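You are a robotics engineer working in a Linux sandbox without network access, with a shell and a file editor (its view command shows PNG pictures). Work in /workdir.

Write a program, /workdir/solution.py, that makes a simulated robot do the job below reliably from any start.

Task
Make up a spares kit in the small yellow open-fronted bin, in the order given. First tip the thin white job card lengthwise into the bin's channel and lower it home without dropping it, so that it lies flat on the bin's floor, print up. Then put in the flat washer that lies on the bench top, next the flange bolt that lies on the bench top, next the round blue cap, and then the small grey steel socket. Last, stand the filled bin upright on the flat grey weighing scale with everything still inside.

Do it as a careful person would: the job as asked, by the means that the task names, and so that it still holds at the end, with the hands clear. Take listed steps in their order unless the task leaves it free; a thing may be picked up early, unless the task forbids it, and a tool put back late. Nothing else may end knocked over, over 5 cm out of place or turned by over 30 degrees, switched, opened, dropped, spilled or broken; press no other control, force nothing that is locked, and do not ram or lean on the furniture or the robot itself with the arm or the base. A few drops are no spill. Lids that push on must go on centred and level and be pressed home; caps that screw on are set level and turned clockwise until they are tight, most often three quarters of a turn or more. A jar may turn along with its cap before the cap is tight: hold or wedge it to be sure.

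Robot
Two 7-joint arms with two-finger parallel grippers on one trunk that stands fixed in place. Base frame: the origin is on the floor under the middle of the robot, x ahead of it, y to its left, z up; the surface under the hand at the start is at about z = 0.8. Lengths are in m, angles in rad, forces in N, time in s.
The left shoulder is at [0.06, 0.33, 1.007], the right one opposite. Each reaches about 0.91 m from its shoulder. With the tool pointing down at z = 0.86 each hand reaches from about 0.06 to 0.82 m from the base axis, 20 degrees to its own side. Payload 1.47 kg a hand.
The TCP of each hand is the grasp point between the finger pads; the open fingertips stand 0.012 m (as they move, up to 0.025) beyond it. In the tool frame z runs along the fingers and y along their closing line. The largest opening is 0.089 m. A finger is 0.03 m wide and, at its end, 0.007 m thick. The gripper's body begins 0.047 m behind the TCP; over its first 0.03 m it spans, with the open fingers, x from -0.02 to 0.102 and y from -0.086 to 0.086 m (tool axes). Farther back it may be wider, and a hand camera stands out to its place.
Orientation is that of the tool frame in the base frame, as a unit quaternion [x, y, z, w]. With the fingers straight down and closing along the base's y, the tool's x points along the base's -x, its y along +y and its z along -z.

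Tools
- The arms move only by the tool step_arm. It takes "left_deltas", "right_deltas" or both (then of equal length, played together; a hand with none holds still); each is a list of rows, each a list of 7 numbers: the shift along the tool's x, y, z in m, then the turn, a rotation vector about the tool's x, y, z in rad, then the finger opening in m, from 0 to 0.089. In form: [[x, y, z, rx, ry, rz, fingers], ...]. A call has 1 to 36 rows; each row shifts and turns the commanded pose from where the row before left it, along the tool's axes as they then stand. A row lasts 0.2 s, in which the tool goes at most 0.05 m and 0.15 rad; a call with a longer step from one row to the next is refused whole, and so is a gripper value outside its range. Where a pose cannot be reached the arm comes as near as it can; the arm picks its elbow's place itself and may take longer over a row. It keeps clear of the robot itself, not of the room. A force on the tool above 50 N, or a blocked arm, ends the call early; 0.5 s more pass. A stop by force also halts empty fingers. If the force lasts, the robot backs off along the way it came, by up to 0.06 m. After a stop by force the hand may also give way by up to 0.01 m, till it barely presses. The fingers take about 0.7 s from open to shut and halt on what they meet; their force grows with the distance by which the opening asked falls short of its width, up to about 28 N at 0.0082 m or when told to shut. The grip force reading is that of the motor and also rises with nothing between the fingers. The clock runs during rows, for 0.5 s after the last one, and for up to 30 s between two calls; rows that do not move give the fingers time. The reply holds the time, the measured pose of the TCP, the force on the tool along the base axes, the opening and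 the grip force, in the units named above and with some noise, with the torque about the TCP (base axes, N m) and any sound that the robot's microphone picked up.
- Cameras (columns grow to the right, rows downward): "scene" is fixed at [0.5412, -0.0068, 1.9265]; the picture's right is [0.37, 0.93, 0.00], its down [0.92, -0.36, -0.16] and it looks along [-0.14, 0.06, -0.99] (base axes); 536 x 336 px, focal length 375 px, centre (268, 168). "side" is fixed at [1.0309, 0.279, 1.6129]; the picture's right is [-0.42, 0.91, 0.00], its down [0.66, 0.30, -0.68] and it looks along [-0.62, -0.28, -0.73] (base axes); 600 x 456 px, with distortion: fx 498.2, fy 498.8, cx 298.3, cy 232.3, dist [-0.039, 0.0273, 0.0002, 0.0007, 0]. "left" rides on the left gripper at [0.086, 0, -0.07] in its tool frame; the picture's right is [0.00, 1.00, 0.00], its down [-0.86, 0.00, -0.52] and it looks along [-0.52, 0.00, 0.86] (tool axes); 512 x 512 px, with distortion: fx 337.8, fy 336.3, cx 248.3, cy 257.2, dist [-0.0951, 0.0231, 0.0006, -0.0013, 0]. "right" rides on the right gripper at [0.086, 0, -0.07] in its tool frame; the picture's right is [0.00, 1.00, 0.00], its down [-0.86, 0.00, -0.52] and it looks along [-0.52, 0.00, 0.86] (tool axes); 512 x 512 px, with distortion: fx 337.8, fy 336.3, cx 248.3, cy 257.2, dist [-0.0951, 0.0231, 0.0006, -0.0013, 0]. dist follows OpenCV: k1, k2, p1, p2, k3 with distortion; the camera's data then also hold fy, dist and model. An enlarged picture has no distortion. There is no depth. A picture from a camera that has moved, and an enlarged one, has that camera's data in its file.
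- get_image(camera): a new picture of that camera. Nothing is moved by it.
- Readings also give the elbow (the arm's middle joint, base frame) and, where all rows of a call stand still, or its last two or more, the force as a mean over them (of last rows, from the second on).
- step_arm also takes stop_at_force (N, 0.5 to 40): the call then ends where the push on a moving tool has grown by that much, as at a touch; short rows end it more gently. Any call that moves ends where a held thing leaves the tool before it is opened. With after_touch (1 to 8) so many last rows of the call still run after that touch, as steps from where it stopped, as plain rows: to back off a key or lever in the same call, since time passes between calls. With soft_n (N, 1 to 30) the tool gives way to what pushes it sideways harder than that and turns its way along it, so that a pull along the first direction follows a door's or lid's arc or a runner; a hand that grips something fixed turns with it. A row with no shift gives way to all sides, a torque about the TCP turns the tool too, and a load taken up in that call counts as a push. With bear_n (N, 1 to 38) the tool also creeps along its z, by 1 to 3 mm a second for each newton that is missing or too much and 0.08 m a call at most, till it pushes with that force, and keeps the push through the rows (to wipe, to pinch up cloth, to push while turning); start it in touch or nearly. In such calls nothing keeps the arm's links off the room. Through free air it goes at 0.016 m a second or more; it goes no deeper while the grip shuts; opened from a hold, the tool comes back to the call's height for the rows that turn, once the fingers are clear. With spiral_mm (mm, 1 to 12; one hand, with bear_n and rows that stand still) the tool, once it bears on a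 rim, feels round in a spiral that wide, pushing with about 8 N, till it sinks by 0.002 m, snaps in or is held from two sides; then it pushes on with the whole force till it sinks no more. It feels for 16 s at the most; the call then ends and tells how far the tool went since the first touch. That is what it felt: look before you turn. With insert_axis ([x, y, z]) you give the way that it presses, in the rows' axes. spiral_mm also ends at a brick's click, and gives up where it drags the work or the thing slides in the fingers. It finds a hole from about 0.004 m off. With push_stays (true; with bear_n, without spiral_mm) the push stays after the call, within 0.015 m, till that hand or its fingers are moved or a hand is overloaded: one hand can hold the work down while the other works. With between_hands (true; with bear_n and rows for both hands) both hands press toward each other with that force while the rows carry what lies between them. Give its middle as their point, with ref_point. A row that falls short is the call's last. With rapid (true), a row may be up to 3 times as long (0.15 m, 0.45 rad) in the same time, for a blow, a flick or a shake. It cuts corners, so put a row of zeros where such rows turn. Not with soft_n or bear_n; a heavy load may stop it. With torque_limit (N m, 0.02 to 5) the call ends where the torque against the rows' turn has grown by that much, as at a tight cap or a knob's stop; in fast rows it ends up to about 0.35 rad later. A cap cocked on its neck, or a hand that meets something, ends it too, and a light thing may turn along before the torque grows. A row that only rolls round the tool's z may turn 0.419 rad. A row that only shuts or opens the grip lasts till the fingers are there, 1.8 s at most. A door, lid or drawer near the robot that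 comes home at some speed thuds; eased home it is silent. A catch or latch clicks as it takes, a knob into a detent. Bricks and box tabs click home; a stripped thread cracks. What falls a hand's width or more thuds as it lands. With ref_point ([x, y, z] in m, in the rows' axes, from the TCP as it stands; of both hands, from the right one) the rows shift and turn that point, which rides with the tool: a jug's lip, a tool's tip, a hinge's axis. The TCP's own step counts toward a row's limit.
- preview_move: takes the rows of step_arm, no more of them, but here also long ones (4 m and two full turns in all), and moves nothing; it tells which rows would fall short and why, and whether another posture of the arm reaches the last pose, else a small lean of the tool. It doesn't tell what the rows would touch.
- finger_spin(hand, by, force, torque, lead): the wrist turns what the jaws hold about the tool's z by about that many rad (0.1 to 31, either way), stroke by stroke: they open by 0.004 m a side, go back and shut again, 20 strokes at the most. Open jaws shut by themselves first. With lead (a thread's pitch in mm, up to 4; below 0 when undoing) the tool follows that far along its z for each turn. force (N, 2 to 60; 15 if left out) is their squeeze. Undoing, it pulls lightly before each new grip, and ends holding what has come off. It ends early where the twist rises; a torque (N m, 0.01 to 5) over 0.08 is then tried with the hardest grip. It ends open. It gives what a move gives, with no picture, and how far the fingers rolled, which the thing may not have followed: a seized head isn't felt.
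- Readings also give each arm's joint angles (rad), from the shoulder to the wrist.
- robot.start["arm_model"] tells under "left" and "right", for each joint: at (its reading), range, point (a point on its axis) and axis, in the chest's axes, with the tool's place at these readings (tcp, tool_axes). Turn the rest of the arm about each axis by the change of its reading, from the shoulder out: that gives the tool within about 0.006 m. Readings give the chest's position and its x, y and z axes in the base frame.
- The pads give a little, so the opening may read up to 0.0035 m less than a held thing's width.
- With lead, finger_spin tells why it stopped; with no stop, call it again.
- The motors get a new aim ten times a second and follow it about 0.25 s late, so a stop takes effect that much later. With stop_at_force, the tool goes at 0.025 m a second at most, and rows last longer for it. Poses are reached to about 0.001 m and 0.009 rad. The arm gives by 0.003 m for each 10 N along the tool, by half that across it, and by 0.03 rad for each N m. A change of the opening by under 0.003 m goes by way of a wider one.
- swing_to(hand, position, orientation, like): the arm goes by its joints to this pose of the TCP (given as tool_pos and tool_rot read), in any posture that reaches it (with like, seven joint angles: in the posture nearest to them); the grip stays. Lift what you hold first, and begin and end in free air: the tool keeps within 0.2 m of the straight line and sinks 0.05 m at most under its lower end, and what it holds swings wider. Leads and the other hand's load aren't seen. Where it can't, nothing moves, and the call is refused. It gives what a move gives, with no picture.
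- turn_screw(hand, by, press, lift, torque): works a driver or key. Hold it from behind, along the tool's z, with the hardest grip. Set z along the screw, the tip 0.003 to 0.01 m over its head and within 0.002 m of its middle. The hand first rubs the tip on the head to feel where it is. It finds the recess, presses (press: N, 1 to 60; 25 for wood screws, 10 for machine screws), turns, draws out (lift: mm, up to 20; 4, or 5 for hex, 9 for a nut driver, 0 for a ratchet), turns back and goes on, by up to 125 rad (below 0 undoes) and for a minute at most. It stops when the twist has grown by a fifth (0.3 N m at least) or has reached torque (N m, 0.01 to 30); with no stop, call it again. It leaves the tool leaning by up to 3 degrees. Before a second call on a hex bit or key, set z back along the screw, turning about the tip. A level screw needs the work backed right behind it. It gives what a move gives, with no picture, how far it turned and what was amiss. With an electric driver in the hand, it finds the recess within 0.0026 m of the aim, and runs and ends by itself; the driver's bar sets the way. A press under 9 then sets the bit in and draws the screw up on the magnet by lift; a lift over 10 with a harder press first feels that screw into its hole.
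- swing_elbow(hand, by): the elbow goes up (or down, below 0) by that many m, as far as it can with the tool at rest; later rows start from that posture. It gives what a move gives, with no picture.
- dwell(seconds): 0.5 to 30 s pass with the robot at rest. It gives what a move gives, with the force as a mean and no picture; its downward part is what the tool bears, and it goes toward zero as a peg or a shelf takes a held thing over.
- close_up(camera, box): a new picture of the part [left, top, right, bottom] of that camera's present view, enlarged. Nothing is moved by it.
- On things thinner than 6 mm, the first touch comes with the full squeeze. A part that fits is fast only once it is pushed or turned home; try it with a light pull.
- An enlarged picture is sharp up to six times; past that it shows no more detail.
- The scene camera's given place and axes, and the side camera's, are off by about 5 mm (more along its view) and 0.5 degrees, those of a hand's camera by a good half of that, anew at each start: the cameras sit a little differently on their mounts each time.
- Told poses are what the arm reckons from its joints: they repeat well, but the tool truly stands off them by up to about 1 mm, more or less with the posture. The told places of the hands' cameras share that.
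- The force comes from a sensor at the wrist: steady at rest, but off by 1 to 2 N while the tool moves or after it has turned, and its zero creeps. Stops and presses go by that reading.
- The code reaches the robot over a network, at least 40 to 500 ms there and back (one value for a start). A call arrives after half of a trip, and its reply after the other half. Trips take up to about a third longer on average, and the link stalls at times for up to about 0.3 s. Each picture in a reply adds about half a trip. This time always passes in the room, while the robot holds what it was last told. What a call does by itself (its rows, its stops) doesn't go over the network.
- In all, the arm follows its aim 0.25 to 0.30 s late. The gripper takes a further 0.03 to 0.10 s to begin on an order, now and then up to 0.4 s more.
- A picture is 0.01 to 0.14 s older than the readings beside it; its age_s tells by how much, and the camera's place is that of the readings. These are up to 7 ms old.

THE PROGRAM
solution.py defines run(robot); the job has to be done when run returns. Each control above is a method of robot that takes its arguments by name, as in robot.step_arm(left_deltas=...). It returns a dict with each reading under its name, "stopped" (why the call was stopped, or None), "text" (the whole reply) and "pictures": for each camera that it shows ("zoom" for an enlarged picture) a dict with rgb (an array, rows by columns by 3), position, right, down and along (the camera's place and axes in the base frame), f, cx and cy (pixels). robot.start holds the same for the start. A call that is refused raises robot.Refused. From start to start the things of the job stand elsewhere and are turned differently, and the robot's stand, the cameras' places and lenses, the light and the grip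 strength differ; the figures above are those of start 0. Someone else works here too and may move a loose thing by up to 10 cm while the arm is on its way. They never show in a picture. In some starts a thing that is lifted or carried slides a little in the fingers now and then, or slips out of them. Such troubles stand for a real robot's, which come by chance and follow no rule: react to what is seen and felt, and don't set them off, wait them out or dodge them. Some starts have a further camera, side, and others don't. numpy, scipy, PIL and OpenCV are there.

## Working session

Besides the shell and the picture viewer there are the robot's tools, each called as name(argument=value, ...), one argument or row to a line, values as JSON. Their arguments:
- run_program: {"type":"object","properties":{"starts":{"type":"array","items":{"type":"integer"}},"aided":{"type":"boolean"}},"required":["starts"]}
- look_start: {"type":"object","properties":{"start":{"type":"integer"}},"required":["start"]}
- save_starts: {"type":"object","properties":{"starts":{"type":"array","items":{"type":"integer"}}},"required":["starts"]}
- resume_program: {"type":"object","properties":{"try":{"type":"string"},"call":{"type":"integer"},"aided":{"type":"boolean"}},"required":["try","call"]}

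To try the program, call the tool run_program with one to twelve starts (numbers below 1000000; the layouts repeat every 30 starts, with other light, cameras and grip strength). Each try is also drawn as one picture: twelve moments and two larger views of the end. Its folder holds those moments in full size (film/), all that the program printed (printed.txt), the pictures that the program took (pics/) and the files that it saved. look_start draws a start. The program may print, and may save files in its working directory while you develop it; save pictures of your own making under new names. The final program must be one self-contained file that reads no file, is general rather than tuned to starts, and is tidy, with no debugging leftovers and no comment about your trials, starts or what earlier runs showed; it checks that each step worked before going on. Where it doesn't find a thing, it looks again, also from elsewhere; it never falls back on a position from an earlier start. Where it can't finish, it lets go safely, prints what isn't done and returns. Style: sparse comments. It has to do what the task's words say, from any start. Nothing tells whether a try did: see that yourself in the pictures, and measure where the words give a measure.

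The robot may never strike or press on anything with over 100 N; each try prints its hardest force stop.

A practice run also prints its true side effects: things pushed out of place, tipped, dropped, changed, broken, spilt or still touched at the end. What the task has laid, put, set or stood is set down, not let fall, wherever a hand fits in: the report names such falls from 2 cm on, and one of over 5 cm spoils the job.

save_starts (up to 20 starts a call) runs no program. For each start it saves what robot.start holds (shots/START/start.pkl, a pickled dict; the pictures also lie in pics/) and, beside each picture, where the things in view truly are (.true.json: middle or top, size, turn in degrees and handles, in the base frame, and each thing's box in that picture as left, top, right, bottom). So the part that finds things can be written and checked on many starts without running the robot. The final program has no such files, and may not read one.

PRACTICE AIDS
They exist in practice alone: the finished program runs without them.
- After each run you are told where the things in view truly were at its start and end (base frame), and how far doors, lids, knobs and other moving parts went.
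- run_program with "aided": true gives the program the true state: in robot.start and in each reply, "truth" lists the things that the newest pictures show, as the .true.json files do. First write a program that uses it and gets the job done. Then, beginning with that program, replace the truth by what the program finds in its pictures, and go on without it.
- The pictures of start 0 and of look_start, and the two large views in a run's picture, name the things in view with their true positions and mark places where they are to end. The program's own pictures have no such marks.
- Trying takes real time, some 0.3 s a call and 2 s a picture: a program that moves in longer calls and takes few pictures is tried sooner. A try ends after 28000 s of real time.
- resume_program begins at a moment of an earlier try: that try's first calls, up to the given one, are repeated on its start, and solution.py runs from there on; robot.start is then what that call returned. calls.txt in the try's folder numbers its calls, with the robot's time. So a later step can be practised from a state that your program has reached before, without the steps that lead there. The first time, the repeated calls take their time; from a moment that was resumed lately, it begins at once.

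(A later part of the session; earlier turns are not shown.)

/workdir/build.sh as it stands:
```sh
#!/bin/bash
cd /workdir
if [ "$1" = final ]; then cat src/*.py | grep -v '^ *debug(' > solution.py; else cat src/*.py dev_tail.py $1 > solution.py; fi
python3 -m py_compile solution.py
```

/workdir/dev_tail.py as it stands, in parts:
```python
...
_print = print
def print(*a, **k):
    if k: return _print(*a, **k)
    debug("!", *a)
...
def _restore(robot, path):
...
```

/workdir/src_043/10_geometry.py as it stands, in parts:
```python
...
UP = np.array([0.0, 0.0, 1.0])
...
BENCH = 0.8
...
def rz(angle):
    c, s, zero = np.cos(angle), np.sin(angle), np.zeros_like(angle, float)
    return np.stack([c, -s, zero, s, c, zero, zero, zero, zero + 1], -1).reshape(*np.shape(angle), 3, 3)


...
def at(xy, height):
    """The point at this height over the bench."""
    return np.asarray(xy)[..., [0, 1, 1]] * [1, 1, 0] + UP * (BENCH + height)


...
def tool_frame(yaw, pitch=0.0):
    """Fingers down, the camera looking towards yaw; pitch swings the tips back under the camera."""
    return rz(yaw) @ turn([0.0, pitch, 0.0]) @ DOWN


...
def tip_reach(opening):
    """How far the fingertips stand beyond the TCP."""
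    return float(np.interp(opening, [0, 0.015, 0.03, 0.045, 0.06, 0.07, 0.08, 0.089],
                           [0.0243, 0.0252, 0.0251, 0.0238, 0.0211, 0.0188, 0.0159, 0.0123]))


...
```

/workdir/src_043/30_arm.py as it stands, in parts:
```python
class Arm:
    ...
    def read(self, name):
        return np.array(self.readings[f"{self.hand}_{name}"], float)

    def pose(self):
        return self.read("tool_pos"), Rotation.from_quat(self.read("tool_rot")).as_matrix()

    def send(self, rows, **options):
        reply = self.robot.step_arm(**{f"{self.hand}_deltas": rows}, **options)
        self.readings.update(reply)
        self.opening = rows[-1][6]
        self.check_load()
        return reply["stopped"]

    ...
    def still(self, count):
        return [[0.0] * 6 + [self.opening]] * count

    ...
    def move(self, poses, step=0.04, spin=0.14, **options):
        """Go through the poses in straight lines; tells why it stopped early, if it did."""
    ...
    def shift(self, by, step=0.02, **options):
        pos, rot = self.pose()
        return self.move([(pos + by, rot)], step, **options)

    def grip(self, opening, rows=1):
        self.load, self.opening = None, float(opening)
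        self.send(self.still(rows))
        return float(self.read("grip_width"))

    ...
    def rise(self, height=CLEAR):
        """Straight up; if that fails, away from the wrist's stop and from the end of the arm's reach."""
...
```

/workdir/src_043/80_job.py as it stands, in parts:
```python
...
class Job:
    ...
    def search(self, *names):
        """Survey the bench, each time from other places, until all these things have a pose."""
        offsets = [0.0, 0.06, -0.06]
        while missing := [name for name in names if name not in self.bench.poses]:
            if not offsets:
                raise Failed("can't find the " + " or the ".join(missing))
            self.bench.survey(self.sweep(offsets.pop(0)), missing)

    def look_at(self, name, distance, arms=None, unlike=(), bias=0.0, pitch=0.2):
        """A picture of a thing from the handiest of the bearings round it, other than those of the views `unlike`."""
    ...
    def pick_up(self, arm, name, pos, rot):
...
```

run_program(
  starts=[157,160,163],
  aided=true,
)

```text
start 157: the program ran to its end; ended at 536 s after 277 calls; force stops 0; side effects: none; picture: runs/056_start157/film.png
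truly, at the start (base frame, m): job card middle [0.495, 0.413, 0.8], turned 79.0 degrees; small bolt bin top [0.551, 0.123, 0.804], turned -163.0 degrees; washer middle [0.418, 0.241, 0.801], turned -77.0 degrees; flange bolt middle [0.426, 0.154, 0.808], turned -160.0 degrees; new breather cap middle [0.664, 0.177, 0.808], turned -138.0 degrees; socket middle [0.68, 0.28, 0.814], turned -106.0 degrees; small bolt bin middle [0.55, 0.125, 0.837], turned -163.0 degrees; bench scale middle [0.419, -0.088, 0.809], turned 97.0 degrees; bench scale tare button middle [0.498, -0.023, 0.819], slid to -0.0 (shut 0.0, open 0.002)
truly, at the end (base frame, m): job card middle [0.408, -0.088, 0.822], turned 174.0 degrees; small bolt bin top [0.418, -0.085, 0.822], turned 84.0 degrees; washer middle [0.459, -0.109, 0.823], turned 91.0 degrees; flange bolt middle [0.406, -0.069, 0.83], turned -5.0 degrees; new breather cap middle [0.457, -0.068, 0.83], turned 128.0 degrees; socket middle [0.421, -0.105, 0.836], turned 86.0 degrees; small bolt bin middle [0.42, -0.085, 0.855], turned 84.0 degrees; bench scale middle [0.419, -0.088, 0.809], turned 97.0 degrees
truly, parts that move: bench scale tare button slides from 0 (shut) to 2 (open) mm: -0 at the start, -0 to -0 on the way, -0 at the end; nutrunner trigger slides from 0 (shut) to 4 (open) mm: -0 at the start, -0 to -0 on the way, -0 at the end; left bench drawer slides from 0 (shut) to 380 (open) mm: 0 at the start, 0 to 0 on the way, 0 at the end

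start 160: the program ran to its end; ended at 672 s after 326 calls; force stops 0; side effects: none; picture: runs/056_start160/film.png
truly, at the start (base frame, m): job card middle [0.375, 0.568, 0.8], turned -64.0 degrees; small bolt bin top [0.599, 0.24, 0.804], turned 173.0 degrees; washer middle [0.319, 0.315, 0.801], turned 74.0 degrees; flange bolt middle [0.296, 0.154, 0.808], turned 72.0 degrees; new breather cap middle [0.407, 0.312, 0.808], turned -60.0 degrees; socket middle [0.626, 0.374, 0.814], turned 34.0 degrees; small bolt bin middle [0.599, 0.242, 0.837], turned 173.0 degrees; bench scale middle [0.397, -0.058, 0.809], turned 88.0 degrees; bench scale tare button middle [0.485, -0.007, 0.819], slid to -0.0 (shut 0.0, open 0.002); rubber stamp middle [0.58, -0.057, 0.839], turned -90.0 degrees
truly, at the end (base frame, m): job card middle [0.411, -0.061, 0.822], turned -15.0 degrees; small bolt bin top [0.401, -0.059, 0.822], turned -105.0 degrees; washer middle [0.367, -0.03, 0.823], turned 16.0 degrees; flange bolt middle [0.409, -0.075, 0.83], turned 165.0 degrees; new breather cap middle [0.361, -0.067, 0.83], turned -76.0 degrees; socket middle [0.401, -0.036, 0.836], turned 15.0 degrees; small bolt bin middle [0.399, -0.058, 0.855], turned -105.0 degrees; bench scale middle [0.397, -0.058, 0.809], turned 88.0 degrees
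truly, parts that move: bench scale tare button slides from 0 (shut) to 2 (open) mm: -0 at the start, -0 to -0 on the way, -0 at the end; nutrunner trigger slides from 0 (shut) to 4 (open) mm: -0 at the start, -0 to -0 on the way, -0 at the end; left bench drawer slides from 0 (shut) to 380 (open) mm: 0 at the start, 0 to 0 on the way, 0 at the end
[173] ! Trying again: the fingers missed the washer.

start 163: the program ran to its end; ended at 639 s after 329 calls; force stops 0; side effects: none; picture: runs/056_start163/film.png
truly, at the start (base frame, m): job card middle [0.457, 0.27, 0.8], turned 177.0 degrees; small bolt bin top [0.408, 0.123, 0.804], turned -72.0 degrees; washer middle [0.474, -0.166, 0.801], turned 137.0 degrees; flange bolt middle [0.402, -0.192, 0.808], turned -36.0 degrees; new breather cap middle [0.539, 0.341, 0.808], turned -98.0 degrees; socket middle [0.526, 0.076, 0.814], turned 136.0 degrees; small bolt bin middle [0.406, 0.122, 0.837], turned -72.0 degrees; bench scale middle [0.393, -0.394, 0.809], turned -89.0 degrees; rubber stamp middle [0.586, -0.35, 0.839], turned -90.0 degrees; bench scale tare button middle [0.308, -0.45, 0.819], slid to -0.0 (shut 0.0, open 0.002)
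truly, at the end (base frame, m): job card middle [0.404, -0.394, 0.822], turned 167.0 degrees; small bolt bin top [0.394, -0.393, 0.822], turned -103.0 degrees; washer middle [0.362, -0.368, 0.823], turned 17.0 degrees; flange bolt middle [0.405, -0.412, 0.83], turned 168.0 degrees; new breather cap middle [0.356, -0.406, 0.83], turned 53.0 degrees; socket middle [0.395, -0.373, 0.836], turned 17.0 degrees; small bolt bin middle [0.392, -0.393, 0.855], turned -103.0 degrees; bench scale middle [0.393, -0.394, 0.809], turned -89.0 degrees; bench scale tare button middle [0.308, -0.45, 0.819], slid to -0.0 (shut 0.0, open 0.002)
truly, parts that move: bench scale tare button slides from 0 (shut) to 2 (open) mm: -0 at the start, -0 to -0 on the way, -0 at the end; nutrunner trigger slides from 0 (shut) to 4 (open) mm: -0 at the start, -0 to -0 on the way, -0 at the end; left bench drawer slides from 0 (shut) to 380 (open) mm: 0 at the start, 0 to 0 on the way, 0 at the end; right bench drawer slides from 0 (shut) to 380 (open) mm: 0 at the start, 0 to 0 on the way, 0 at the end
[155] ! Trying again: the fingers missed the washer.
[177] ! Trying again: the fingers missed the washer.
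```

```bash
cd /workdir; ./build.sh final; md5sum solution.py; for d in runs/056*; do echo == $d; a=$(grep -n "put_part washer" $d/log.txt | head -1 | cut -d: -f1); b=$(grep -n "put_part bolt" $d/log.txt | head -1 | cut -d: -f1); sed -n "${a},${b}p" $d/log.txt | grep "#" | cut -c1-160; done
```

```text
f091eb476f139dc02455fc2c7c243491  solution.py
== runs/056_start157
   # [110] @ 110 put_part washer
   # [114] spot washer   [0.416 0.242 0.   ] 0.81 err [-2  1]
   # [117] spot bin   [0.551 0.123 3.436] 0.79 err [-1  0] -0d
   # [121] still washer   [0.416 0.239 0.   ] 0.88 err [-2 -2]
   # [130] washer held 0.026
   # [135]   ~ washer [0.418, 0.241, 0.801] -> [0.561, 0.164, 0.901] -163.0 1
   # [135] still bin   [0.55  0.124 3.435] 0.8 err [-2  2] -0d
   # [138] washer set at -0.0003
   # [146]   ~ washer [0.561, 0.164, 0.901] -> [0.561, 0.164, 0.805] -162.0 0
   # [146] spot bin   [0.551 0.122 3.435] 0.75 err [-1  0] -0d
   # [146] novelty 1.506 1.0
   # [146] @ 146 put_part bolt
== runs/056_start160
   # [145] @ 145 put_part washer
   # [149] spot washer   [0.32  0.316 0.   ] 0.76 err [1 1]
   # [152] spot bin   [0.571 0.211 3.025] 0.89 err [1 4] 0d
   # [156] still washer   [0.32  0.316 0.   ] 0.84 err [1 1]
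   # [172] washer held 0.0185
   # [173] ! Trying again: the fingers missed the washer.
   # [174] @ 174 put_part washer
   # [177] spot washer   [0.319 0.317 0.   ] 0.69 err [1 1]
   # [180] spot bin   [0.571 0.211 3.024] 0.87 err [1 4] 0d
   # [183] still washer   [0.319 0.317 0.   ] 0.81 err [1 1]
   # [198] washer held 0.026
   # [203]   ~ washer [0.318, 0.316, 0.801] -> [0.594, 0.243, 0.9] -67.0 0
   # [203] still bin   [0.572 0.211 3.024] 0.83 err [2 4] 0d
   # [206] washer set at 0.0011
   # [213]   ~ washer [0.594, 0.243, 0.9] -> [0.594, 0.243, 0.805] -67.0 0
   # [213] spot bin   [0.571 0.211 3.023] 0.85 err [1 4] 0d
   # [213] novelty 1.8673 1.0
   # [213] @ 213 put_part bolt
== runs/056_start163
   # [132] @ 132 put_part washer
   # [136] spot washer   [ 0.474 -0.165  0.   ] 0.77 err [0 1]
   # [140] spot bin   [0.408 0.126 6.074] 0.72 err [2 0] 0d
   # [145] still washer   [ 0.474 -0.165  0.   ] 0.82 err [0 1]
   # [154] washer held 0.0178
   # [155] ! Trying again: the fingers missed the washer.
   # [156] @ 156 put_part washer
   # [159] spot washer   [ 0.473 -0.167  0.   ] 0.73 err [0 1]
   # [163] spot bin   [0.408 0.127 6.074] 0.74 err [1 1] -0d
   # [167] still washer   [ 0.473 -0.167  0.   ] 0.82 err [0 1]
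   # [176] washer held 0.0175
   # [177] ! Trying again: the fingers missed the washer.
   # [178] @ 178 put_part washer
   # [181] spot washer   [ 0.474 -0.169  0.   ] 0.74 err [0 1]
   # [184] spot bin   [0.408 0.126 6.074] 0.74 err [2 0] 0d
   # [187] still washer   [ 0.474 -0.169  0.   ] 0.8 err [0 1]
   # [196] washer held 0.0259
   # [201]   ~ washer [0.474, -0.17, 0.801] -> [0.381, 0.095, 0.902] 108.0 0
   # [201] still bin   [0.407 0.124 6.075] 0.82 err [ 0 -2] 0d
   # [204] washer set at -0.0004
   # [211]   ~ washer [0.381, 0.095, 0.902] -> [0.382, 0.095, 0.805] 108.0 0
   # [211] spot bin   [0.408 0.127 6.073] 0.85 err [1 1] -0d
   # [211] novelty 1.659 1.0
   # [211] @ 211 put_part bolt
```

```bash
cd /workdir; grep -E "^(15[7-9]|16[0-9]|17[0-3]|18[4-9]|19[0-8]) " runs/056_start160/log.txt | sed 's/\[[^]]*\] \[/[/2' | cut -c1-200; echo; grep -E "^(14[6-9]|15[0-5]|16[8-9]|17[0-7]|18[8-9]|19[0-7]) " runs/056_start163/log.txt | sed 's/\[[^]]*\] \[/[/2' | cut -c1-200
```

```text
157 341 step_arm l 20 [0.3204 0.3162 0.8274] y-90 [ 0.09 -0.49 -0.04  2.95 -0.03  0.69  1.64] [0.2 0.2 0. ] 0.0415 0.0 {'stop_at_force': 5.0}  
158 343 step_arm l 9 [0.3208 0.316  0.8242] y-90 [ 0.09 -0.48 -0.04  2.95 -0.03  0.67  1.64] [-0.1 -0.1 -0.1] 0.0415 0.0 {'stop_at_force': 2.0} stopped in row 6 (left hand): the force on the tool chan
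159 344 step_arm l 6 [0.3212 0.316  0.8242] y-90 [ 0.09 -0.48 -0.04  2.95 -0.03  0.67  1.64] [0.  0.  0.3] 0.0415 0.0 {'stop_at_force': 2.0} stopped in row 3 (left hand): the force on the tool changed
160 345 step_arm l 3 [0.3212 0.3157 0.8241] y-90 [ 0.09 -0.48 -0.04  2.95 -0.03  0.67  1.64] [0.  1.8 4.5] 0.042 0.4 {'bear_n': 3}  
161 348 step_arm l 5 [0.3207 0.3164 0.8251] y-90 [ 0.08 -0.48 -0.04  2.95 -0.03  0.67  1.64] [-0.4 -1.3  3.6] 0.0288 0.7 {'bear_n': 3}  
162 350 step_arm l 5 [0.3207 0.3164 0.8251] y-90 [ 0.08 -0.48 -0.04  2.95 -0.03  0.67  1.64] [-0.4  0.1  3.5] 0.0288 9.7 {'bear_n': 3}  
163 352 step_arm l 1 [0.3203 0.3164 0.8247] y-90 [ 0.08 -0.48 -0.04  2.95 -0.03  0.67  1.64] [0.  0.1 0.1] 0.042 0.0   
164 353 step_arm l 3 [0.3199 0.3157 0.8307] y-77 [ 0.04 -0.51  0.02  2.95  0.01  0.7   1.84] [0.2 0.1 0.1] 0.042 0.1 {'stop_at_force': 10.0}  
165 356 step_arm l 12 [0.3206 0.3159 0.8241] y-77 [ 0.04 -0.48  0.02  2.95  0.01  0.67  1.84] [0.  0.1 0.3] 0.042 0.1 {'stop_at_force': 2.0} stopped in row 9 (left hand): the force on the tool changed
166 357 step_arm l 6 [0.3205 0.3159 0.8242] y-77 [ 0.04 -0.48  0.02  2.95  0.01  0.67  1.84] [-0.1  0.   0.2] 0.0425 0.0 {'stop_at_force': 2.0} stopped in row 3 (left hand): the force on the tool chan
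167 359 step_arm l 3 [0.3209 0.316  0.824 ] y-77 [ 0.04 -0.48  0.02  2.95  0.01  0.67  1.83] [-1.6  0.7  4.8] 0.0425 0.4 {'bear_n': 3}  
168 361 step_arm l 5 [0.3207 0.3157 0.8269] y-77 [ 0.04 -0.48  0.02  2.94  0.01  0.69  1.84] [-0.6  0.8  5.5] 0.028 0.3 {'bear_n': 3} stopped in row 5 (left hand): the held thing left the tool;  
169 363 step_arm l 5 [0.3205 0.3149 0.828 ] y-78 [ 0.04 -0.49  0.02  2.95  0.01  0.69  1.84] [ 0.7 -0.1  4.1] 0.0253 0.6 {'bear_n': 3}  
170 365 step_arm l 5 [0.3197 0.3154 0.8278] y-77 [ 0.04 -0.49  0.02  2.95  0.02  0.69  1.83] [-0.5  0.5  3.2] 0.024 0.1 {'bear_n': 3}  
171 366 step_arm l 1 [0.3192 0.3156 0.8297] y-78 [ 0.04 -0.5   0.02  2.94  0.02  0.7   1.83] [-0.2  0.   0. ] 0.0245 0.1   
172 368 step_arm l 3 [0.3194 0.3155 0.8309] y-78 [ 0.04 -0.51  0.02  2.94  0.02  0.71  1.83] [ 0.   0.  -0.4] 0.0185 0.1   
173 369 step_arm l 1 [0.3194 0.3155 0.8309] y-78 [ 0.04 -0.51  0.02  2.94  0.02  0.71  1.83] [0. 0. 0.] 0.0425 0.0   
184 389 step_arm l 20 [0.3179 0.3173 0.829 ] y-75 [-0.03 -0.51  0.1   2.95  0.07  0.7   1.84] [-0.1  0.   0.1] 0.0425 0.1 {'stop_at_force': 5.0}  
185 391 step_arm l 10 [0.3189 0.3175 0.8243] y-75 [-0.03 -0.49  0.1   2.95  0.07  0.68  1.84] [0.1 0.  0.1] 0.0425 0.0 {'stop_at_force': 2.0} stopped in row 7 (left hand): the force on the tool change
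186 393 step_arm l 6 [0.3193 0.3175 0.8241] y-75 [-0.03 -0.49  0.09  2.95  0.07  0.67  1.83] [-0.1 -0.2  0.5] 0.0425 0.0 {'stop_at_force': 2.0} stopped in row 3 (left hand): the force on the tool chan
187 394 step_arm l 3 [0.3197 0.3177 0.8241] y-75 [-0.03 -0.48  0.09  2.95  0.07  0.67  1.83] [-1.6  0.3  4.7] 0.0425 0.2 {'bear_n': 3}  
188 396 step_arm l 5 [0.3193 0.3178 0.8254] y-75 [-0.03 -0.5   0.09  2.96  0.07  0.67  1.83] [ 0.  -0.8  3.1] 0.03 7.7 {'bear_n': 3}  
189 398 step_arm l 1 [0.3188 0.3177 0.8244] y-75 [-0.03 -0.49  0.09  2.96  0.07  0.68  1.83] [0.1 0.  0.3] 0.042 0.0   
190 399 step_arm l 4 [0.3188 0.3173 0.8311] y-51 [-0.11 -0.52  0.19  2.95  0.14  0.71  2.19] [-0.2  0.3  0.1] 0.042 0.1 {'stop_at_force': 10.0}  
191 402 step_arm l 12 [0.3193 0.3171 0.8242] y-52 [-0.11 -0.49  0.19  2.96  0.14  0.68  2.19] [0.  0.3 0.9] 0.042 0.2 {'stop_at_force': 2.0} stopped in row 9 (left hand): the force on the tool changed
192 403 step_arm l 6 [0.3192 0.317  0.8242] y-52 [-0.11 -0.49  0.19  2.96  0.14  0.68  2.19] [ 0.   0.3 -0.3] 0.042 0.1 {'stop_at_force': 2.0} stopped in row 3 (left hand): the force on the tool chang
193 405 step_arm l 3 [0.3195 0.317  0.8241] y-52 [-0.11 -0.49  0.19  2.96  0.14  0.68  2.19] [-0.8  2.   4.2] 0.0425 0.3 {'bear_n': 3}  
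194 408 step_arm l 5 [0.3192 0.317  0.8256] y-52 [-0.11 -0.5   0.19  2.95  0.14  0.68  2.19] [-0.5  0.   4.1] 0.0265 0.5 {'bear_n': 3}  
195 409 step_arm l 5 [0.3192 0.317  0.8256] y-52 [-0.11 -0.5   0.19  2.95  0.14  0.68  2.19] [-0.3  0.4  3.4] 0.0265 1.0 {'bear_n': 3}  
196 411 step_arm l 5 [0.3188 0.3171 0.8256] y-52 [-0.11 -0.5   0.19  2.96  0.14  0.68  2.19] [-0.9  0.3  3.3] 0.026 9.1 {'bear_n': 3}  
197 413 step_arm l 1 [0.3186 0.3172 0.8273] y-52 [-0.11 -0.51  0.19  2.95  0.14  0.69  2.19] [ 0.1  0.1 -0.2] 0.026 9.3   
198 414 step_arm l 3 [0.3187 0.3172 0.8273] y-52 [-0.11 -0.51  0.19  2.95  0.14  0.69  2.19] [-0.1  0.  -0.4] 0.026 26.9   

146 313 step_arm l 20 [ 0.4745 -0.1653  0.8286] y-180 [ 0.86  0.74  0.02  1.37 -0.01  1.03  0.88] [ 0.  -0.1  0.1] 0.0416 0.1 {'stop_at_force': 5.0}  
147 315 step_arm l 10 [ 0.475  -0.1645  0.823 ] y-180 [ 0.86  0.75  0.02  1.38 -0.01  1.01  0.88] [0.  0.2 0.7] 0.0416 0.1 {'stop_at_force': 2.0} stopped in row 9 (left hand): the force on the tool ch
148 317 step_arm l 4 [ 0.4741 -0.1645  0.8229] y-180 [ 0.86  0.75  0.02  1.38 -0.01  1.01  0.88] [-0.4 -0.1  0.2] 0.0416 0.1 {'stop_at_force': 2.0} stopped in row 4 (left hand): the force on the tool 
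149 318 step_arm l 3 [ 0.4745 -0.1646  0.8231] y-180 [ 0.86  0.74  0.02  1.39 -0.01  1.    0.88] [-1.1  1.4  4.3] 0.042 1.0 {'bear_n': 3}  
150 320 step_arm l 5 [ 0.4756 -0.1648  0.8242] y-180 [ 0.86  0.74  0.02  1.39 -0.01  1.    0.88] [1.4 0.1 2.7] 0.029 2.2 {'bear_n': 3}  
151 322 step_arm l 5 [ 0.4754 -0.165   0.8263] y-180 [ 0.86  0.74  0.02  1.38 -0.01  1.01  0.88] [1.3 0.2 2.9] 0.0245 1.6 {'bear_n': 3}  
152 324 step_arm l 5 [ 0.4751 -0.165   0.8262] y-180 [ 0.86  0.74  0.02  1.39 -0.01  1.    0.88] [0.7 0.2 2.5] 0.0245 1.6 {'bear_n': 3}  
153 325 step_arm l 1 [ 0.4743 -0.1642  0.8264] y-180 [ 0.86  0.74  0.02  1.4  -0.01  1.    0.88] [ 0.4 -0.3  0.3] 0.0241 0.5   
154 327 step_arm l 3 [ 0.4742 -0.1641  0.8267] y-180 [ 0.86  0.74  0.02  1.39 -0.01  1.01  0.88] [ 0.2 -0.4  0.1] 0.0178 0.1   
155 328 step_arm l 1 [ 0.4742 -0.1641  0.8267] y-180 [ 0.86  0.74  0.02  1.39 -0.01  1.01  0.88] [-0.1  0.  -0.1] 0.042 0.1   
168 350 step_arm l 19 [ 0.4731 -0.1667  0.8294] y-165 [ 0.87  0.74  0.01  1.37 -0.01  1.03  1.14] [0.  0.2 0.2] 0.042 0.2 {'stop_at_force': 5.0}  
169 353 step_arm l 11 [ 0.4736 -0.1671  0.8229] y-165 [ 0.87  0.76  0.01  1.37 -0.01  1.02  1.14] [-0.3 -0.2  0.4] 0.042 0.1 {'stop_at_force': 2.0} stopped in row 11 (left hand): the force on the tool
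170 354 step_arm l 4 [ 0.4735 -0.1671  0.8229] y-165 [ 0.87  0.75  0.01  1.37 -0.01  1.01  1.14] [-0.4  0.4  0.7] 0.042 0.1 {'stop_at_force': 2.0} stopped in row 4 (left hand): the force on the tool c
171 356 step_arm l 3 [ 0.4736 -0.1673  0.8229] y-165 [ 0.87  0.75  0.01  1.37 -0.01  1.01  1.15] [-0.3  0.8  3.2] 0.042 0.9 {'bear_n': 3}  
172 357 step_arm l 5 [ 0.474  -0.167   0.8242] y-165 [ 0.87  0.74  0.01  1.39 -0.01  1.    1.14] [1.  0.3 2.6] 0.0283 0.1 {'bear_n': 3}  
173 359 step_arm l 5 [ 0.4733 -0.1665  0.8242] y-165 [ 0.87  0.74  0.01  1.39 -0.01  1.    1.14] [0.7 1.1 2.4] 0.0262 0.7 {'bear_n': 3}  
174 361 step_arm l 5 [ 0.4733 -0.1676  0.8243] y-165 [ 0.87  0.75  0.02  1.38 -0.01  1.    1.14] [0.3 0.9 2.8] 0.0259 7.5 {'bear_n': 3}  
175 363 step_arm l 1 [ 0.4731 -0.1668  0.8263] y-165 [ 0.87  0.74  0.02  1.38 -0.01  1.01  1.14] [ 0.  -0.2  0. ] 0.0269 0.1  stopped in row 1 (left hand): the held thing left the tool;  
176 364 step_arm l 3 [ 0.4731 -0.1668  0.8267] y-165 [ 0.87  0.74  0.02  1.38 -0.01  1.01  1.14] [-0.2  0.  -0.1] 0.0175 0.0   
177 366 step_arm l 1 [ 0.4731 -0.1668  0.8268] y-165 [ 0.87  0.74  0.02  1.38 -0.01  1.01  1.14] [ 0.   0.1 -0.1] 0.0416 0.0   
188 386 step_arm l 20 [ 0.4746 -0.1686  0.8294] y-165 [ 0.88  0.75 -0.    1.35  0.    1.03  1.14] [0.  0.  0.4] 0.0416 0.0 {'stop_at_force': 5.0}  
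189 388 step_arm l 11 [ 0.4738 -0.1694  0.823 ] y-165 [ 0.88  0.76 -0.    1.36  0.    1.02  1.14] [-0.2  0.   0.7] 0.0416 0.5 {'stop_at_force': 2.0} stopped in row 10 (left hand): the force on the too
190 390 step_arm l 4 [ 0.4737 -0.1694  0.8229] y-165 [ 0.88  0.76 -0.    1.36  0.    1.02  1.14] [0.1 0.4 0.5] 0.0416 0.0 {'stop_at_force': 2.0} stopped in row 3 (left hand): the force on the tool cha
191 391 step_arm l 3 [ 0.4737 -0.1696  0.8229] y-165 [ 0.88  0.76 -0.    1.36  0.    1.02  1.14] [-0.6  1.3  3.2] 0.0416 0.4 {'bear_n': 3}  
192 393 step_arm l 5 [ 0.474  -0.1693  0.824 ] y-165 [ 0.88  0.76 -0.    1.36  0.    1.02  1.14] [0.9 1.1 2.5] 0.028 0.0 {'bear_n': 3}  
193 395 step_arm l 5 [ 0.4737 -0.1697  0.824 ] y-165 [ 0.88  0.76 -0.    1.36  0.    1.02  1.14] [0.2 0.9 2.7] 0.0262 0.4 {'bear_n': 3}  
194 397 step_arm l 5 [ 0.4736 -0.1699  0.8241] y-165 [ 0.88  0.76 -0.    1.36  0.    1.02  1.14] [0.6 0.6 2.5] 0.0259 7.9 {'bear_n': 3}  
195 398 step_arm l 1 [ 0.4732 -0.1697  0.8245] y-165 [ 0.88  0.76 -0.    1.36  0.    1.02  1.14] [ 0.1  0.2 -0.3] 0.0259 8.3   
196 400 step_arm l 3 [ 0.4736 -0.169   0.8258] y-165 [ 0.88  0.75 -0.    1.36  0.    1.02  1.14] [ 0.  -0.1 -0.2] 0.0259 26.3   
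197 401 step_arm l 3 [ 0.4738 -0.1695  0.8355] y-165 [ 0.88  0.74 -0.    1.35  0.    1.04  1.14] [ 0.1  0.1 -0.4] 0.0259 26.2   
```

```bash
cd /workdir; sed -n 108,200p runs/055_start157/calls.txt | awk '{printf "%s:%s:%s ", $1,$2,$4}'; echo; echo; sed -n 140,225p runs/055_start160/calls.txt | awk '{printf "%s:%s:%s ", $1,$2,$4}'; ls runs/055_start160/pics | grep png | tr '\n' ' '; cat runs/055_start157/pics/200_left.json | head -30
```

```text
108:233.0:step_arm 109:234.8:step_arm 110:236.9:step_arm 111:237.1:get_image 112:238.6:step_arm 113:243.5:step_arm 114:244.4:step_arm 115:244.6:get_image 116:248.0:step_arm 117:255.9:step_arm 118:260.1:step_arm 119:262.0:step_arm 120:263.9:step_arm 121:266.0:step_arm 122:266.1:get_image 123:268.7:step_arm 124:269.9:swing_to 125:270.8:step_arm 126:271.0:get_image 127:272.9:step_arm 128:276.3:step_arm 129:276.5:get_image 130:278.0:step_arm 131:283.7:step_arm 132:284.6:step_arm 133:284.8:get_image 134:289.6:step_arm 135:291.9:step_arm 136:293.1:step_arm 137:294.4:step_arm 138:296.4:step_arm 139:298.1:step_arm 140:299.8:step_arm 141:301.5:step_arm 142:303.6:step_arm 143:304.7:step_arm 144:306.8:step_arm 145:308.8:step_arm 146:309.7:step_arm 147:309.9:get_image 148:311.8:step_arm 149:313.9:step_arm 150:314.0:get_image 151:316.2:step_arm 152:317.1:step_arm 153:317.2:get_image 154:322.1:step_arm 155:324.4:step_arm 156:325.6:step_arm 157:326.9:step_arm 158:328.9:step_arm 159:330.6:step_arm 160:332.5:step_arm 161:333.8:step_arm 162:335.1:step_arm 163:336.4:step_arm 164:338.5:step_arm 165:340.1:step_arm 166:342.1:step_arm 167:342.3:get_image 168:343.8:step_arm 169:349.2:step_arm 170:351.6:swing_to 171:352.5:step_arm 172:358.2:step_arm 173:361.1:swing_to 174:361.3:get_image 175:363.7:step_arm 176:363.8:get_image 177:366.0:step_arm 178:367.6:swing_to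 179:367.7:get_image 180:371.1:step_arm 181:371.3:get_image 182:377.5:step_arm 183:379.1:swing_to 184:379.2:get_image 185:383.8:step_arm 186:385.6:swing_to 187:387.1:step_arm 188:390.0:step_arm 189:390.1:get_image 190:394.3:step_arm 191:395.6:swing_to 192:395.7:get_image 193:398.6:step_arm 194:400.1:swing_to 195:400.3:get_image 196:404.3:step_arm 197:404.5:get_image 198:406.9:step_arm 199:408.4:swing_to 200:408.5:get_image 

140:310.1:step_arm 141:314.6:step_arm 142:316.6:step_arm 143:318.7:step_arm 144:320.4:step_arm 145:320.8:get_image 146:324.8:step_arm 147:325.8:step_arm 148:326.1:get_image 149:328.1:step_arm 150:330.8:step_arm 151:332.2:swing_to 152:332.5:get_image 153:333.9:step_arm 154:337.4:step_arm 155:338.4:step_arm 156:338.7:get_image 157:343.8:step_arm 158:346.2:step_arm 159:347.5:step_arm 160:348.9:step_arm 161:351.4:step_arm 162:354.2:step_arm 163:356.3:step_arm 164:357.6:step_arm 165:359.0:step_arm 166:360.3:step_arm 167:363.3:step_arm 168:365.1:step_arm 169:366.1:step_arm 170:366.4:get_image 171:368.5:step_arm 172:372.0:step_arm 173:372.3:get_image 174:375.2:step_arm 175:376.3:step_arm 176:376.5:get_image 177:381.5:step_arm 178:383.9:step_arm 179:385.2:step_arm 180:386.6:step_arm 181:388.9:step_arm 182:390.9:step_arm 183:392.4:step_arm 184:393.9:step_arm 185:396.7:step_arm 186:398.1:step_arm 187:399.5:step_arm 188:401.8:step_arm 189:403.3:step_arm 190:405.2:step_arm 191:407.6:step_arm 192:408.9:step_arm 193:410.3:step_arm 194:413.3:step_arm 195:415.3:step_arm 196:417.4:step_arm 197:418.4:step_arm 198:420.1:step_arm 199:422.3:step_arm 200:423.7:step_arm 201:425.5:step_arm 202:429.1:step_arm 203:429.5:get_image 204:432.0:step_arm 205:436.7:step_arm 206:438.7:swing_to 207:439.7:step_arm 208:445.0:step_arm 209:447.2:swing_to 210:447.5:get_image 211:450.8:step_arm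 212:451.1:get_image 213:453.5:step_arm 214:455.9:swing_to 215:456.2:get_image 216:459.9:step_arm 217:460.1:get_image 218:466.5:step_arm 219:468.2:swing_to 220:468.5:get_image 221:473.3:step_arm 222:475.2:swing_to 223:476.9:step_arm 224:479.7:step_arm 225:480.1:get_image 000_left.png 000_right.png 000_scene.png 000_side.png 007_right.png 011_right.png 014_right.png 017_right.png 021_right.png 028_left.png 032_left.png 036_left.png 038_left.png 042_left.png 045_left.png 049_left.png 054_left.png 066_left.png 071_left.png 082_left.png 088_left.png 100_left.png 106_left.png 117_left.png 121_left.png 125_left.png 138_left.png 140_left.png 146_left.png 154_left.png 157_left.png 158_left.png 166_left.png 171_left.png 179_left.png 182_left.png 187_left.png 191_left.png 206_left.png 210_left.png 213_left.png 242_left.png 250_right.png 252_right.png 255_right.png 258_right.png 261_right.png 266_left.png 270_left.png 273_left.png 275_left.png 278_left.png 281_left.png 285_left.png 289_left.png 293_left.png 308_left.png 320_left.png 323_left.png 326_left.png 331_left.png 342_left.png 353_left.png 356_left.png 359_left.png 363_left.png 370_left.png 382_left.png 386_left.png 390_left.png 395_left.png 402_left.png 413_left.png 416_left.png 418_left.png 422_left.png 428_left.png 437_left.png {"position": [0.5136, 0.2347, 1.0423], "right": [0.9565, 0.2916, -0.0017], "down": [0.2349, -0.7668, 0.5975], "along": [0.173, -0.5719, -0.8019], "f": 337.8, "cx": 248.3, "cy": 257.2, "fy": 336.3, "dist": [-0.0951, 0.0231, 0.0006, -0.0013, 0], "model": "radial", "age_s": 0.035}
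```

```bash
cd /workdir; ls runs/056_start157/*.pkl; cat > x8.py <<'EOF'

def run(robot):
    job = _restore(robot, "/workdir/runs/056_start157/state110.pkl")
    arm = job.arms[0]
    job.confirm = lambda *a: True
    rng = np.random.default_rng(SEED)
    home = np.array([0.41, 0.30])
    for k in range(COUNT):
        if arm.pose()[0][2] < BENCH + 0.08: arm.rise(BENCH + 0.085)
        t = [x for x in robot.get_image(camera="left")["truth"] if x["name"] == "washer" and abs(x["centre"][2] - 0.8) < 0.02]
        if not t:
            job.bench.poses["washer"] = np.r_[home, 0.0]
            job.look_at("washer", 0.3, [arm])
            t = [x for x in robot.get_image(camera="left")["truth"] if x["name"] == "washer" and abs(x["centre"][2] - 0.8) < 0.02]
            if not t: _print("lost"); return
        t = t[0]
        xy = np.array(t["centre"][:2]) + rng.uniform(-0.002, 0.002, 2)
        job.bench.poses["washer"] = np.r_[xy, 0.0]
        yaw = np.radians(-150 + rng.uniform(-30, 30))
        pos, rot = at(xy, tip_reach(0.027)), tool_frame(yaw)
        stage = "pick"
        t0 = arm.readings["t"]
        try:
            job.pick_up(arm, "washer", pos, rot)
            w, f = float(arm.read("grip_width")), float(arm.read("grip_force"))
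            p, r = arm.pose()
            p = np.r_[home, p[2]]
            for i in range(4):
                stage = f"carry{i}"
                arm.move([(p + [0, 0.08, 0], rz(0.7) @ r), (p, r)])
                arm.send(arm.still(6))
            stage = "down"
            arm.shift(-UP * 0.011, 0.004)
            arm.grip(0.042)
            _print(k, "ok", w, f)
        except Retry as e:
            _print(k, stage, str(e), float(arm.read("grip_width")), flush=True)
            arm.grip(0.042)
SEED, COUNT = 1, 50
EOF
./build.sh x8.py
```

```text
runs/056_start157/looks.pkl
runs/056_start157/state110.pkl
runs/056_start157/state146.pkl
runs/056_start157/state197.pkl
runs/056_start157/state224.pkl
runs/056_start157/state251.pkl
runs/056_start157/state33.pkl
```

resume_program(
  try="056_start157",
  call=121,
  aided=true,
)

```text
start 157: the program ran to its end; ended at 2687 s after 1370 calls; force stops 0; side effects: none; picture: runs/057_start157/film.png
truly, at the start (base frame, m): job card middle [0.495, 0.413, 0.8], turned 79.0 degrees; small bolt bin top [0.551, 0.123, 0.804], turned -163.0 degrees; washer middle [0.418, 0.241, 0.801], turned -77.0 degrees; flange bolt middle [0.426, 0.154, 0.808], turned -160.0 degrees; new breather cap middle [0.664, 0.177, 0.808], turned -138.0 degrees; socket middle [0.68, 0.28, 0.814], turned -106.0 degrees; small bolt bin middle [0.55, 0.125, 0.837], turned -163.0 degrees; bench scale middle [0.419, -0.088, 0.809], turned 97.0 degrees; bench scale tare button middle [0.498, -0.023, 0.819], slid to -0.0 (shut 0.0, open 0.002)
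truly, at the end (base frame, m): job card middle [0.558, 0.112, 0.804], turned -73.0 degrees; small bolt bin top [0.551, 0.122, 0.804], turned -163.0 degrees; washer middle [0.406, 0.298, 0.801], turned -88.0 degrees; flange bolt middle [0.426, 0.154, 0.808], turned -160.0 degrees; new breather cap middle [0.664, 0.177, 0.808], turned -138.0 degrees; socket middle [0.68, 0.28, 0.814], turned -106.0 degrees; small bolt bin middle [0.551, 0.124, 0.837], turned -163.0 degrees; bench scale middle [0.419, -0.088, 0.809], turned 97.0 degrees; bench scale tare button middle [0.498, -0.023, 0.819], slid to -0.0 (shut 0.0, open 0.002); sponge middle [0.7, 0.05, 0.816]; bronze bush middle [0.82, 0.2, 0.815], turned -90.0 degrees; front right nut middle [0.834, 0.328, 0.929], turned -90.0 degrees; bronze bush middle [0.828, 0.145, 0.815], turned -90.0 degrees
truly, parts that move: bench scale tare button slides from 0 (shut) to 2 (open) mm: -0 at the start, -0 to -0 on the way, -0 at the end; nutrunner trigger slides from 0 (shut) to 4 (open) mm: -0 at the start, -0 to -0 on the way, -0 at the end; left bench drawer slides from 0 (shut) to 380 (open) mm: 0 at the start, 0 to 0 on the way, 0 at the end
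0 pick the fingers missed the washer 0.0416
1 ok 0.026 26.6
2 ok 0.026 26.4
3 ok 0.026 26.7
4 ok 0.026 26.9
5 carry0 the washer slipped out of the fingers 0.0152
6 carry1 the washer slipped out of the fingers 0.0176
7 ok 0.026 26.4
8 ok 0.026 26.3
9 ok 0.026 26.7
10 carry0 the washer slipped out of the fingers 0.0176
11 ok 0.026 26.7
12 pick the fingers missed the washer 0.042
13 ok 0.026 26.8
14 ok 0.026 26.2
15 pick the fingers missed the washer 0.0425
16 ok 0.026 26.5
17 pick the fingers missed the washer 0.0416
18 ok 0.026 26.7
19 carry0 the washer slipped out of the fingers 0.0176
20 ok 0.026 26.4
21 ok 0.026 26.6
22 ok 0.026 26.7
23 ok 0.026 27.6
24 ok 0.026 26.6
25 pick the fingers missed the washer 0.0416
26 ok 0.026 26.4
27 ok 0.026 26.1
28 pick the fingers missed the washer 0.0416
29 pick the fingers missed the washer 0.042
30 ok 0.026 26.9
31 ok 0.026 26.7
32 ok 0.026 26.2
33 ok 0.026 27.2
34 pick the fingers missed the washer 0.0416
35 ok 0.026 26.5
36 ok 0.026 26.5
37 ok 0.026 26.2
38 ok 0.026 26.2
39 ok 0.026 27.0
40 ok 0.026 26.5
41 ok 0.026 26.5
42 ok 0.026 26.5
43 pick the fingers missed the washer 0.0416
44 ok 0.026 26.7
45 ok 0.026 26.5
46 ok 0.026 27.2
47 carry1 the washer slipped out of the fingers 0.0185
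48 ok 0.026 27.0
49 ok 0.026 25.7
```

```bash
cd /workdir; ./build.sh final; md5sum solution.py; cat runs/057*/printed.txt | tr '\n' '|'
```

```text
f091eb476f139dc02455fc2c7c243491  solution.py
0 pick the fingers missed the washer 0.0416|1 ok 0.026 26.6|2 ok 0.026 26.4|3 ok 0.026 26.7|4 ok 0.026 26.9|5 carry0 the washer slipped out of the fingers 0.0152|6 carry1 the washer slipped out of the fingers 0.0176|7 ok 0.026 26.4|8 ok 0.026 26.3|9 ok 0.026 26.7|10 carry0 the washer slipped out of the fingers 0.0176|11 ok 0.026 26.7|12 pick the fingers missed the washer 0.042|13 ok 0.026 26.8|14 ok 0.026 26.2|15 pick the fingers missed the washer 0.0425|16 ok 0.026 26.5|17 pick the fingers missed the washer 0.0416|18 ok 0.026 26.7|19 carry0 the washer slipped out of the fingers 0.0176|20 ok 0.026 26.4|21 ok 0.026 26.6|22 ok 0.026 26.7|23 ok 0.026 27.6|24 ok 0.026 26.6|25 pick the fingers missed the washer 0.0416|26 ok 0.026 26.4|27 ok 0.026 26.1|28 pick the fingers missed the washer 0.0416|29 pick the fingers missed the washer 0.042|30 ok 0.026 26.9|31 ok 0.026 26.7|32 ok 0.026 26.2|33 ok 0.026 27.2|34 pick the fingers missed the washer 0.0416|35 ok 0.026 26.5|36 ok 0.026 26.5|37 ok 0.026 26.2|38 ok 0.026 26.2|39 ok 0.026 27.0|40 ok 0.026 26.5|41 ok 0.026 26.5|42 ok 0.026 26.5|43 pick the fingers missed the washer 0.0416|44 ok 0.026 26.7|45 ok 0.026 26.5|46 ok 0.026 27.2|47 carry1 the washer slipped out of the fingers 0.0185|48 ok 0.026 27.0|49 ok 0.026 25.7|
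```

```bash
cd /workdir; python3 - <<'EOF'
import re
L=[l for l in open('runs/057_start157/log.txt')]
idx=[i for i,l in enumerate(L) if 'washer held' in l]
def z(l): return float(re.search(r'\[([^\]]*)\]',l).group(1).split()[2])
for k,i in enumerate(idx):
    # nip rows
    j=i
    seq=[l for l in L[max(i-9,0):i+11] if not l.startswith('   #')]
    nip=[l for l in L[max(i-7,0):i] if 'bear_n' in l]
    def g(l):
        m=re.search(r'\] ([0-9.]+) ([0-9.]+)',l[l.rfind('] 0.')-1:]) ; return m.group(1)+'/'+m.group(2)
    first=[l for l in L[max(i-7,0):i] if 'bear_n' in l and ' l 3 ' in l]
    z0=z(first[-1]) if first else 0
    after=[l for l in L[i+1:i+11] if not l.startswith('   #')]
    st=[(n,re.search(r'row (\d+)',l).group(1), l.split()[4]) for n,l in enumerate(after) if 'held thi' in l]
    print(k, f"z0 {z0:.4f}", ' '.join(f"{1000*(z(l)-z0):.1f}:{g(l)}" for l in L[i-5:i] if not l.startswith('   #')), '|', st)
EOF
```

```text
0 z0 0.8235 0.8:0.0284/2.0 1.0:0.026/0.9 1.0:0.026/7.8 2.8:0.026/7.6 3.5:0.0161/0.1 | []
1 z0 0.8233 0.9:0.0275/0.0 1.0:0.026/1.0 1.0:0.026/7.7 2.7:0.026/7.5 3.0:0.026/26.1 | []
2 z0 0.8231 1.1:0.0279/0.0 1.2:0.026/2.3 1.2:0.026/7.8 3.3:0.026/8.0 3.3:0.026/26.6 | []
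3 z0 0.8232 1.2:0.0279/0.8 1.2:0.0264/0.2 1.2:0.026/5.7 2.6:0.026/5.4 2.5:0.026/26.1 | []
4 z0 0.8234 0.9:0.0288/2.7 1.0:0.026/1.0 1.1:0.026/8.1 2.7:0.026/7.8 2.8:0.026/27.0 | []
5 z0 0.8230 1.2:0.0284/0.1 1.4:0.026/2.0 1.4:0.026/7.5 3.5:0.026/7.5 3.7:0.026/26.7 | []
6 z0 0.8232 1.1:0.0279/0.0 1.3:0.026/0.3 1.3:0.026/7.0 3.3:0.026/7.3 4.0:0.026/26.5 | [(3, '9', '10')]
7 z0 0.8232 1.1:0.0284/1.0 1.2:0.026/1.6 1.2:0.026/7.4 2.9:0.026/8.2 3.1:0.026/26.8 | []
8 z0 0.8235 1.0:0.0284/0.7 1.0:0.0264/0.8 1.0:0.026/4.9 2.9:0.026/4.4 2.9:0.026/26.3 | []
9 z0 0.8234 0.9:0.0275/0.6 0.9:0.026/0.8 1.1:0.026/7.9 2.8:0.026/7.5 2.9:0.026/26.8 | []
10 z0 0.8231 1.1:0.0284/1.5 1.2:0.0268/1.1 1.3:0.026/5.6 3.3:0.026/5.5 3.3:0.026/26.0 | [(1, '10', '10')]
11 z0 0.8233 1.0:0.0279/0.1 1.1:0.026/2.0 1.2:0.026/8.1 3.0:0.026/7.9 3.1:0.026/26.5 | []
12 z0 0.8233 1.2:0.0288/2.8 3.3:0.026/2.4 3.6:0.0231/0.1 6.7:0.0231/0.1 6.8:0.018/0.0 | []
13 z0 0.8231 1.4:0.0273/0.1 1.4:0.0264/0.2 1.4:0.026/6.2 3.4:0.026/6.3 4.4:0.026/27.1 | []
14 z0 0.8232 1.1:0.0284/1.4 1.2:0.026/1.5 1.2:0.026/7.8 3.1:0.026/7.6 3.2:0.026/26.8 | []
15 z0 0.8231 2.9:0.0284/1.6 3.7:0.0253/0.1 3.7:0.0231/0.0 5.1:0.0231/0.2 5.1:0.0185/0.1 | []
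16 z0 0.8234 1.1:0.0279/1.1 1.0:0.026/0.0 1.1:0.026/4.9 3.0:0.026/4.8 3.0:0.026/26.4 | []
17 z0 0.8235 1.1:0.0279/0.8 1.2:0.026/2.3 1.2:0.026/4.3 2.9:0.026/4.3 3.4:0.0156/0.1 | []
18 z0 0.8235 0.5:0.0284/0.4 1.0:0.026/0.8 1.0:0.026/7.9 3.0:0.026/7.6 2.6:0.026/26.6 | []
19 z0 0.8229 1.4:0.0275/0.4 1.7:0.0264/0.7 1.7:0.026/4.2 4.9:0.026/4.6 4.7:0.026/25.9 | [(1, '1', '10')]
20 z0 0.8233 1.0:0.0279/0.0 1.0:0.026/0.5 1.2:0.026/8.1 3.3:0.026/7.3 3.1:0.026/27.2 | []
21 z0 0.8233 1.1:0.0284/0.2 1.2:0.026/0.3 1.2:0.026/7.6 3.0:0.026/8.3 2.8:0.026/27.3 | []
22 z0 0.8230 1.4:0.0279/1.2 1.5:0.026/2.5 1.5:0.026/7.5 3.2:0.026/7.6 3.4:0.026/26.7 | []
23 z0 0.8231 1.4:0.0275/0.1 1.4:0.026/3.7 1.4:0.026/7.8 2.3:0.026/7.8 2.5:0.026/26.8 | []
24 z0 0.8231 1.4:0.0284/0.0 1.6:0.026/0.8 1.5:0.026/7.5 2.4:0.026/7.7 2.6:0.026/26.8 | []
25 z0 0.8230 1.5:0.0293/2.7 3.6:0.0255/0.7 3.7:0.0235/0.1 6.8:0.024/0.0 6.9:0.018/0.0 | []
26 z0 0.8232 1.1:0.0275/0.4 1.4:0.026/0.4 1.4:0.026/7.6 3.0:0.026/7.5 3.1:0.026/26.5 | []
27 z0 0.8232 1.4:0.0275/0.1 1.4:0.026/0.8 1.4:0.026/7.6 3.1:0.026/7.3 3.2:0.026/26.3 | []
28 z0 0.8231 1.3:0.0284/2.4 1.5:0.026/1.6 1.6:0.026/8.0 3.4:0.026/7.7 3.9:0.02/0.1 | []
29 z0 0.8234 2.7:0.0279/0.8 3.4:0.0253/0.0 3.2:0.0244/0.5 5.1:0.024/0.2 5.1:0.018/0.1 | []
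30 z0 0.8233 1.1:0.0279/0.2 1.2:0.026/2.4 1.2:0.026/7.7 2.7:0.026/8.1 2.5:0.026/27.0 | []
31 z0 0.8234 0.6:0.0284/0.1 1.1:0.026/2.0 1.1:0.026/7.9 3.7:0.026/7.9 3.7:0.026/26.5 | []
32 z0 0.8233 1.1:0.0279/0.2 1.1:0.026/0.2 1.1:0.026/4.6 2.9:0.026/5.2 3.0:0.026/26.3 | []
33 z0 0.8233 1.0:0.0284/2.1 1.2:0.026/1.7 1.2:0.026/7.5 3.9:0.026/7.6 3.8:0.026/26.0 | []
34 z0 0.8232 3.5:0.0255/2.0 3.5:0.0255/2.1 3.5:0.0235/0.1 5.6:0.0235/0.0 5.3:0.0176/0.1 | []
35 z0 0.8232 1.1:0.0288/1.9 1.3:0.026/0.9 1.3:0.026/7.8 3.2:0.026/8.1 3.3:0.026/26.3 | []
36 z0 0.8231 1.3:0.0284/0.1 1.4:0.026/1.8 1.4:0.026/7.9 3.5:0.026/8.1 3.5:0.026/26.3 | []
37 z0 0.8233 1.0:0.0279/0.3 1.1:0.026/0.3 1.1:0.026/6.4 3.0:0.026/5.5 3.1:0.026/26.7 | []
38 z0 0.8234 0.8:0.0284/1.2 0.9:0.026/1.7 0.9:0.026/8.1 2.9:0.026/8.0 3.0:0.026/26.9 | []
39 z0 0.8233 1.0:0.0279/0.5 1.0:0.026/0.6 1.0:0.026/7.8 2.6:0.026/7.3 2.8:0.026/26.7 | []
40 z0 0.8232 1.1:0.0279/0.6 1.2:0.026/0.7 1.3:0.026/7.7 3.2:0.026/8.1 3.3:0.026/26.4 | []
41 z0 0.8231 1.2:0.0279/0.3 1.1:0.026/1.5 1.1:0.026/7.2 3.3:0.026/7.6 3.3:0.026/27.2 | []
42 z0 0.8233 1.2:0.0284/0.8 1.2:0.026/1.9 1.1:0.026/8.2 2.8:0.026/7.5 3.1:0.026/26.9 | []
43 z0 0.8231 1.2:0.0279/0.3 1.4:0.026/0.4 1.3:0.026/4.3 3.3:0.026/5.1 3.8:0.02/0.1 | []
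44 z0 0.8233 1.1:0.0284/0.7 1.2:0.026/0.8 1.2:0.026/6.9 2.9:0.026/6.9 3.0:0.026/26.2 | []
45 z0 0.8234 0.9:0.0288/2.3 1.0:0.026/1.3 1.0:0.026/7.6 3.5:0.026/7.2 3.8:0.026/27.1 | []
46 z0 0.8232 1.0:0.0284/0.3 1.1:0.026/1.3 1.1:0.026/7.6 3.1:0.026/7.5 3.2:0.026/27.3 | []
47 z0 0.8234 0.9:0.0275/1.2 1.0:0.026/3.1 1.0:0.026/8.2 2.8:0.026/7.6 3.1:0.026/26.5 | [(3, '9', '10')]
48 z0 0.8232 1.1:0.0275/0.1 1.1:0.026/0.9 1.1:0.026/7.0 3.1:0.026/7.2 2.9:0.026/26.7 | []
49 z0 0.8231 1.3:0.0275/0.0 1.3:0.026/0.8 1.3:0.026/7.5 3.1:0.026/7.9 3.2:0.026/27.2 | []
```

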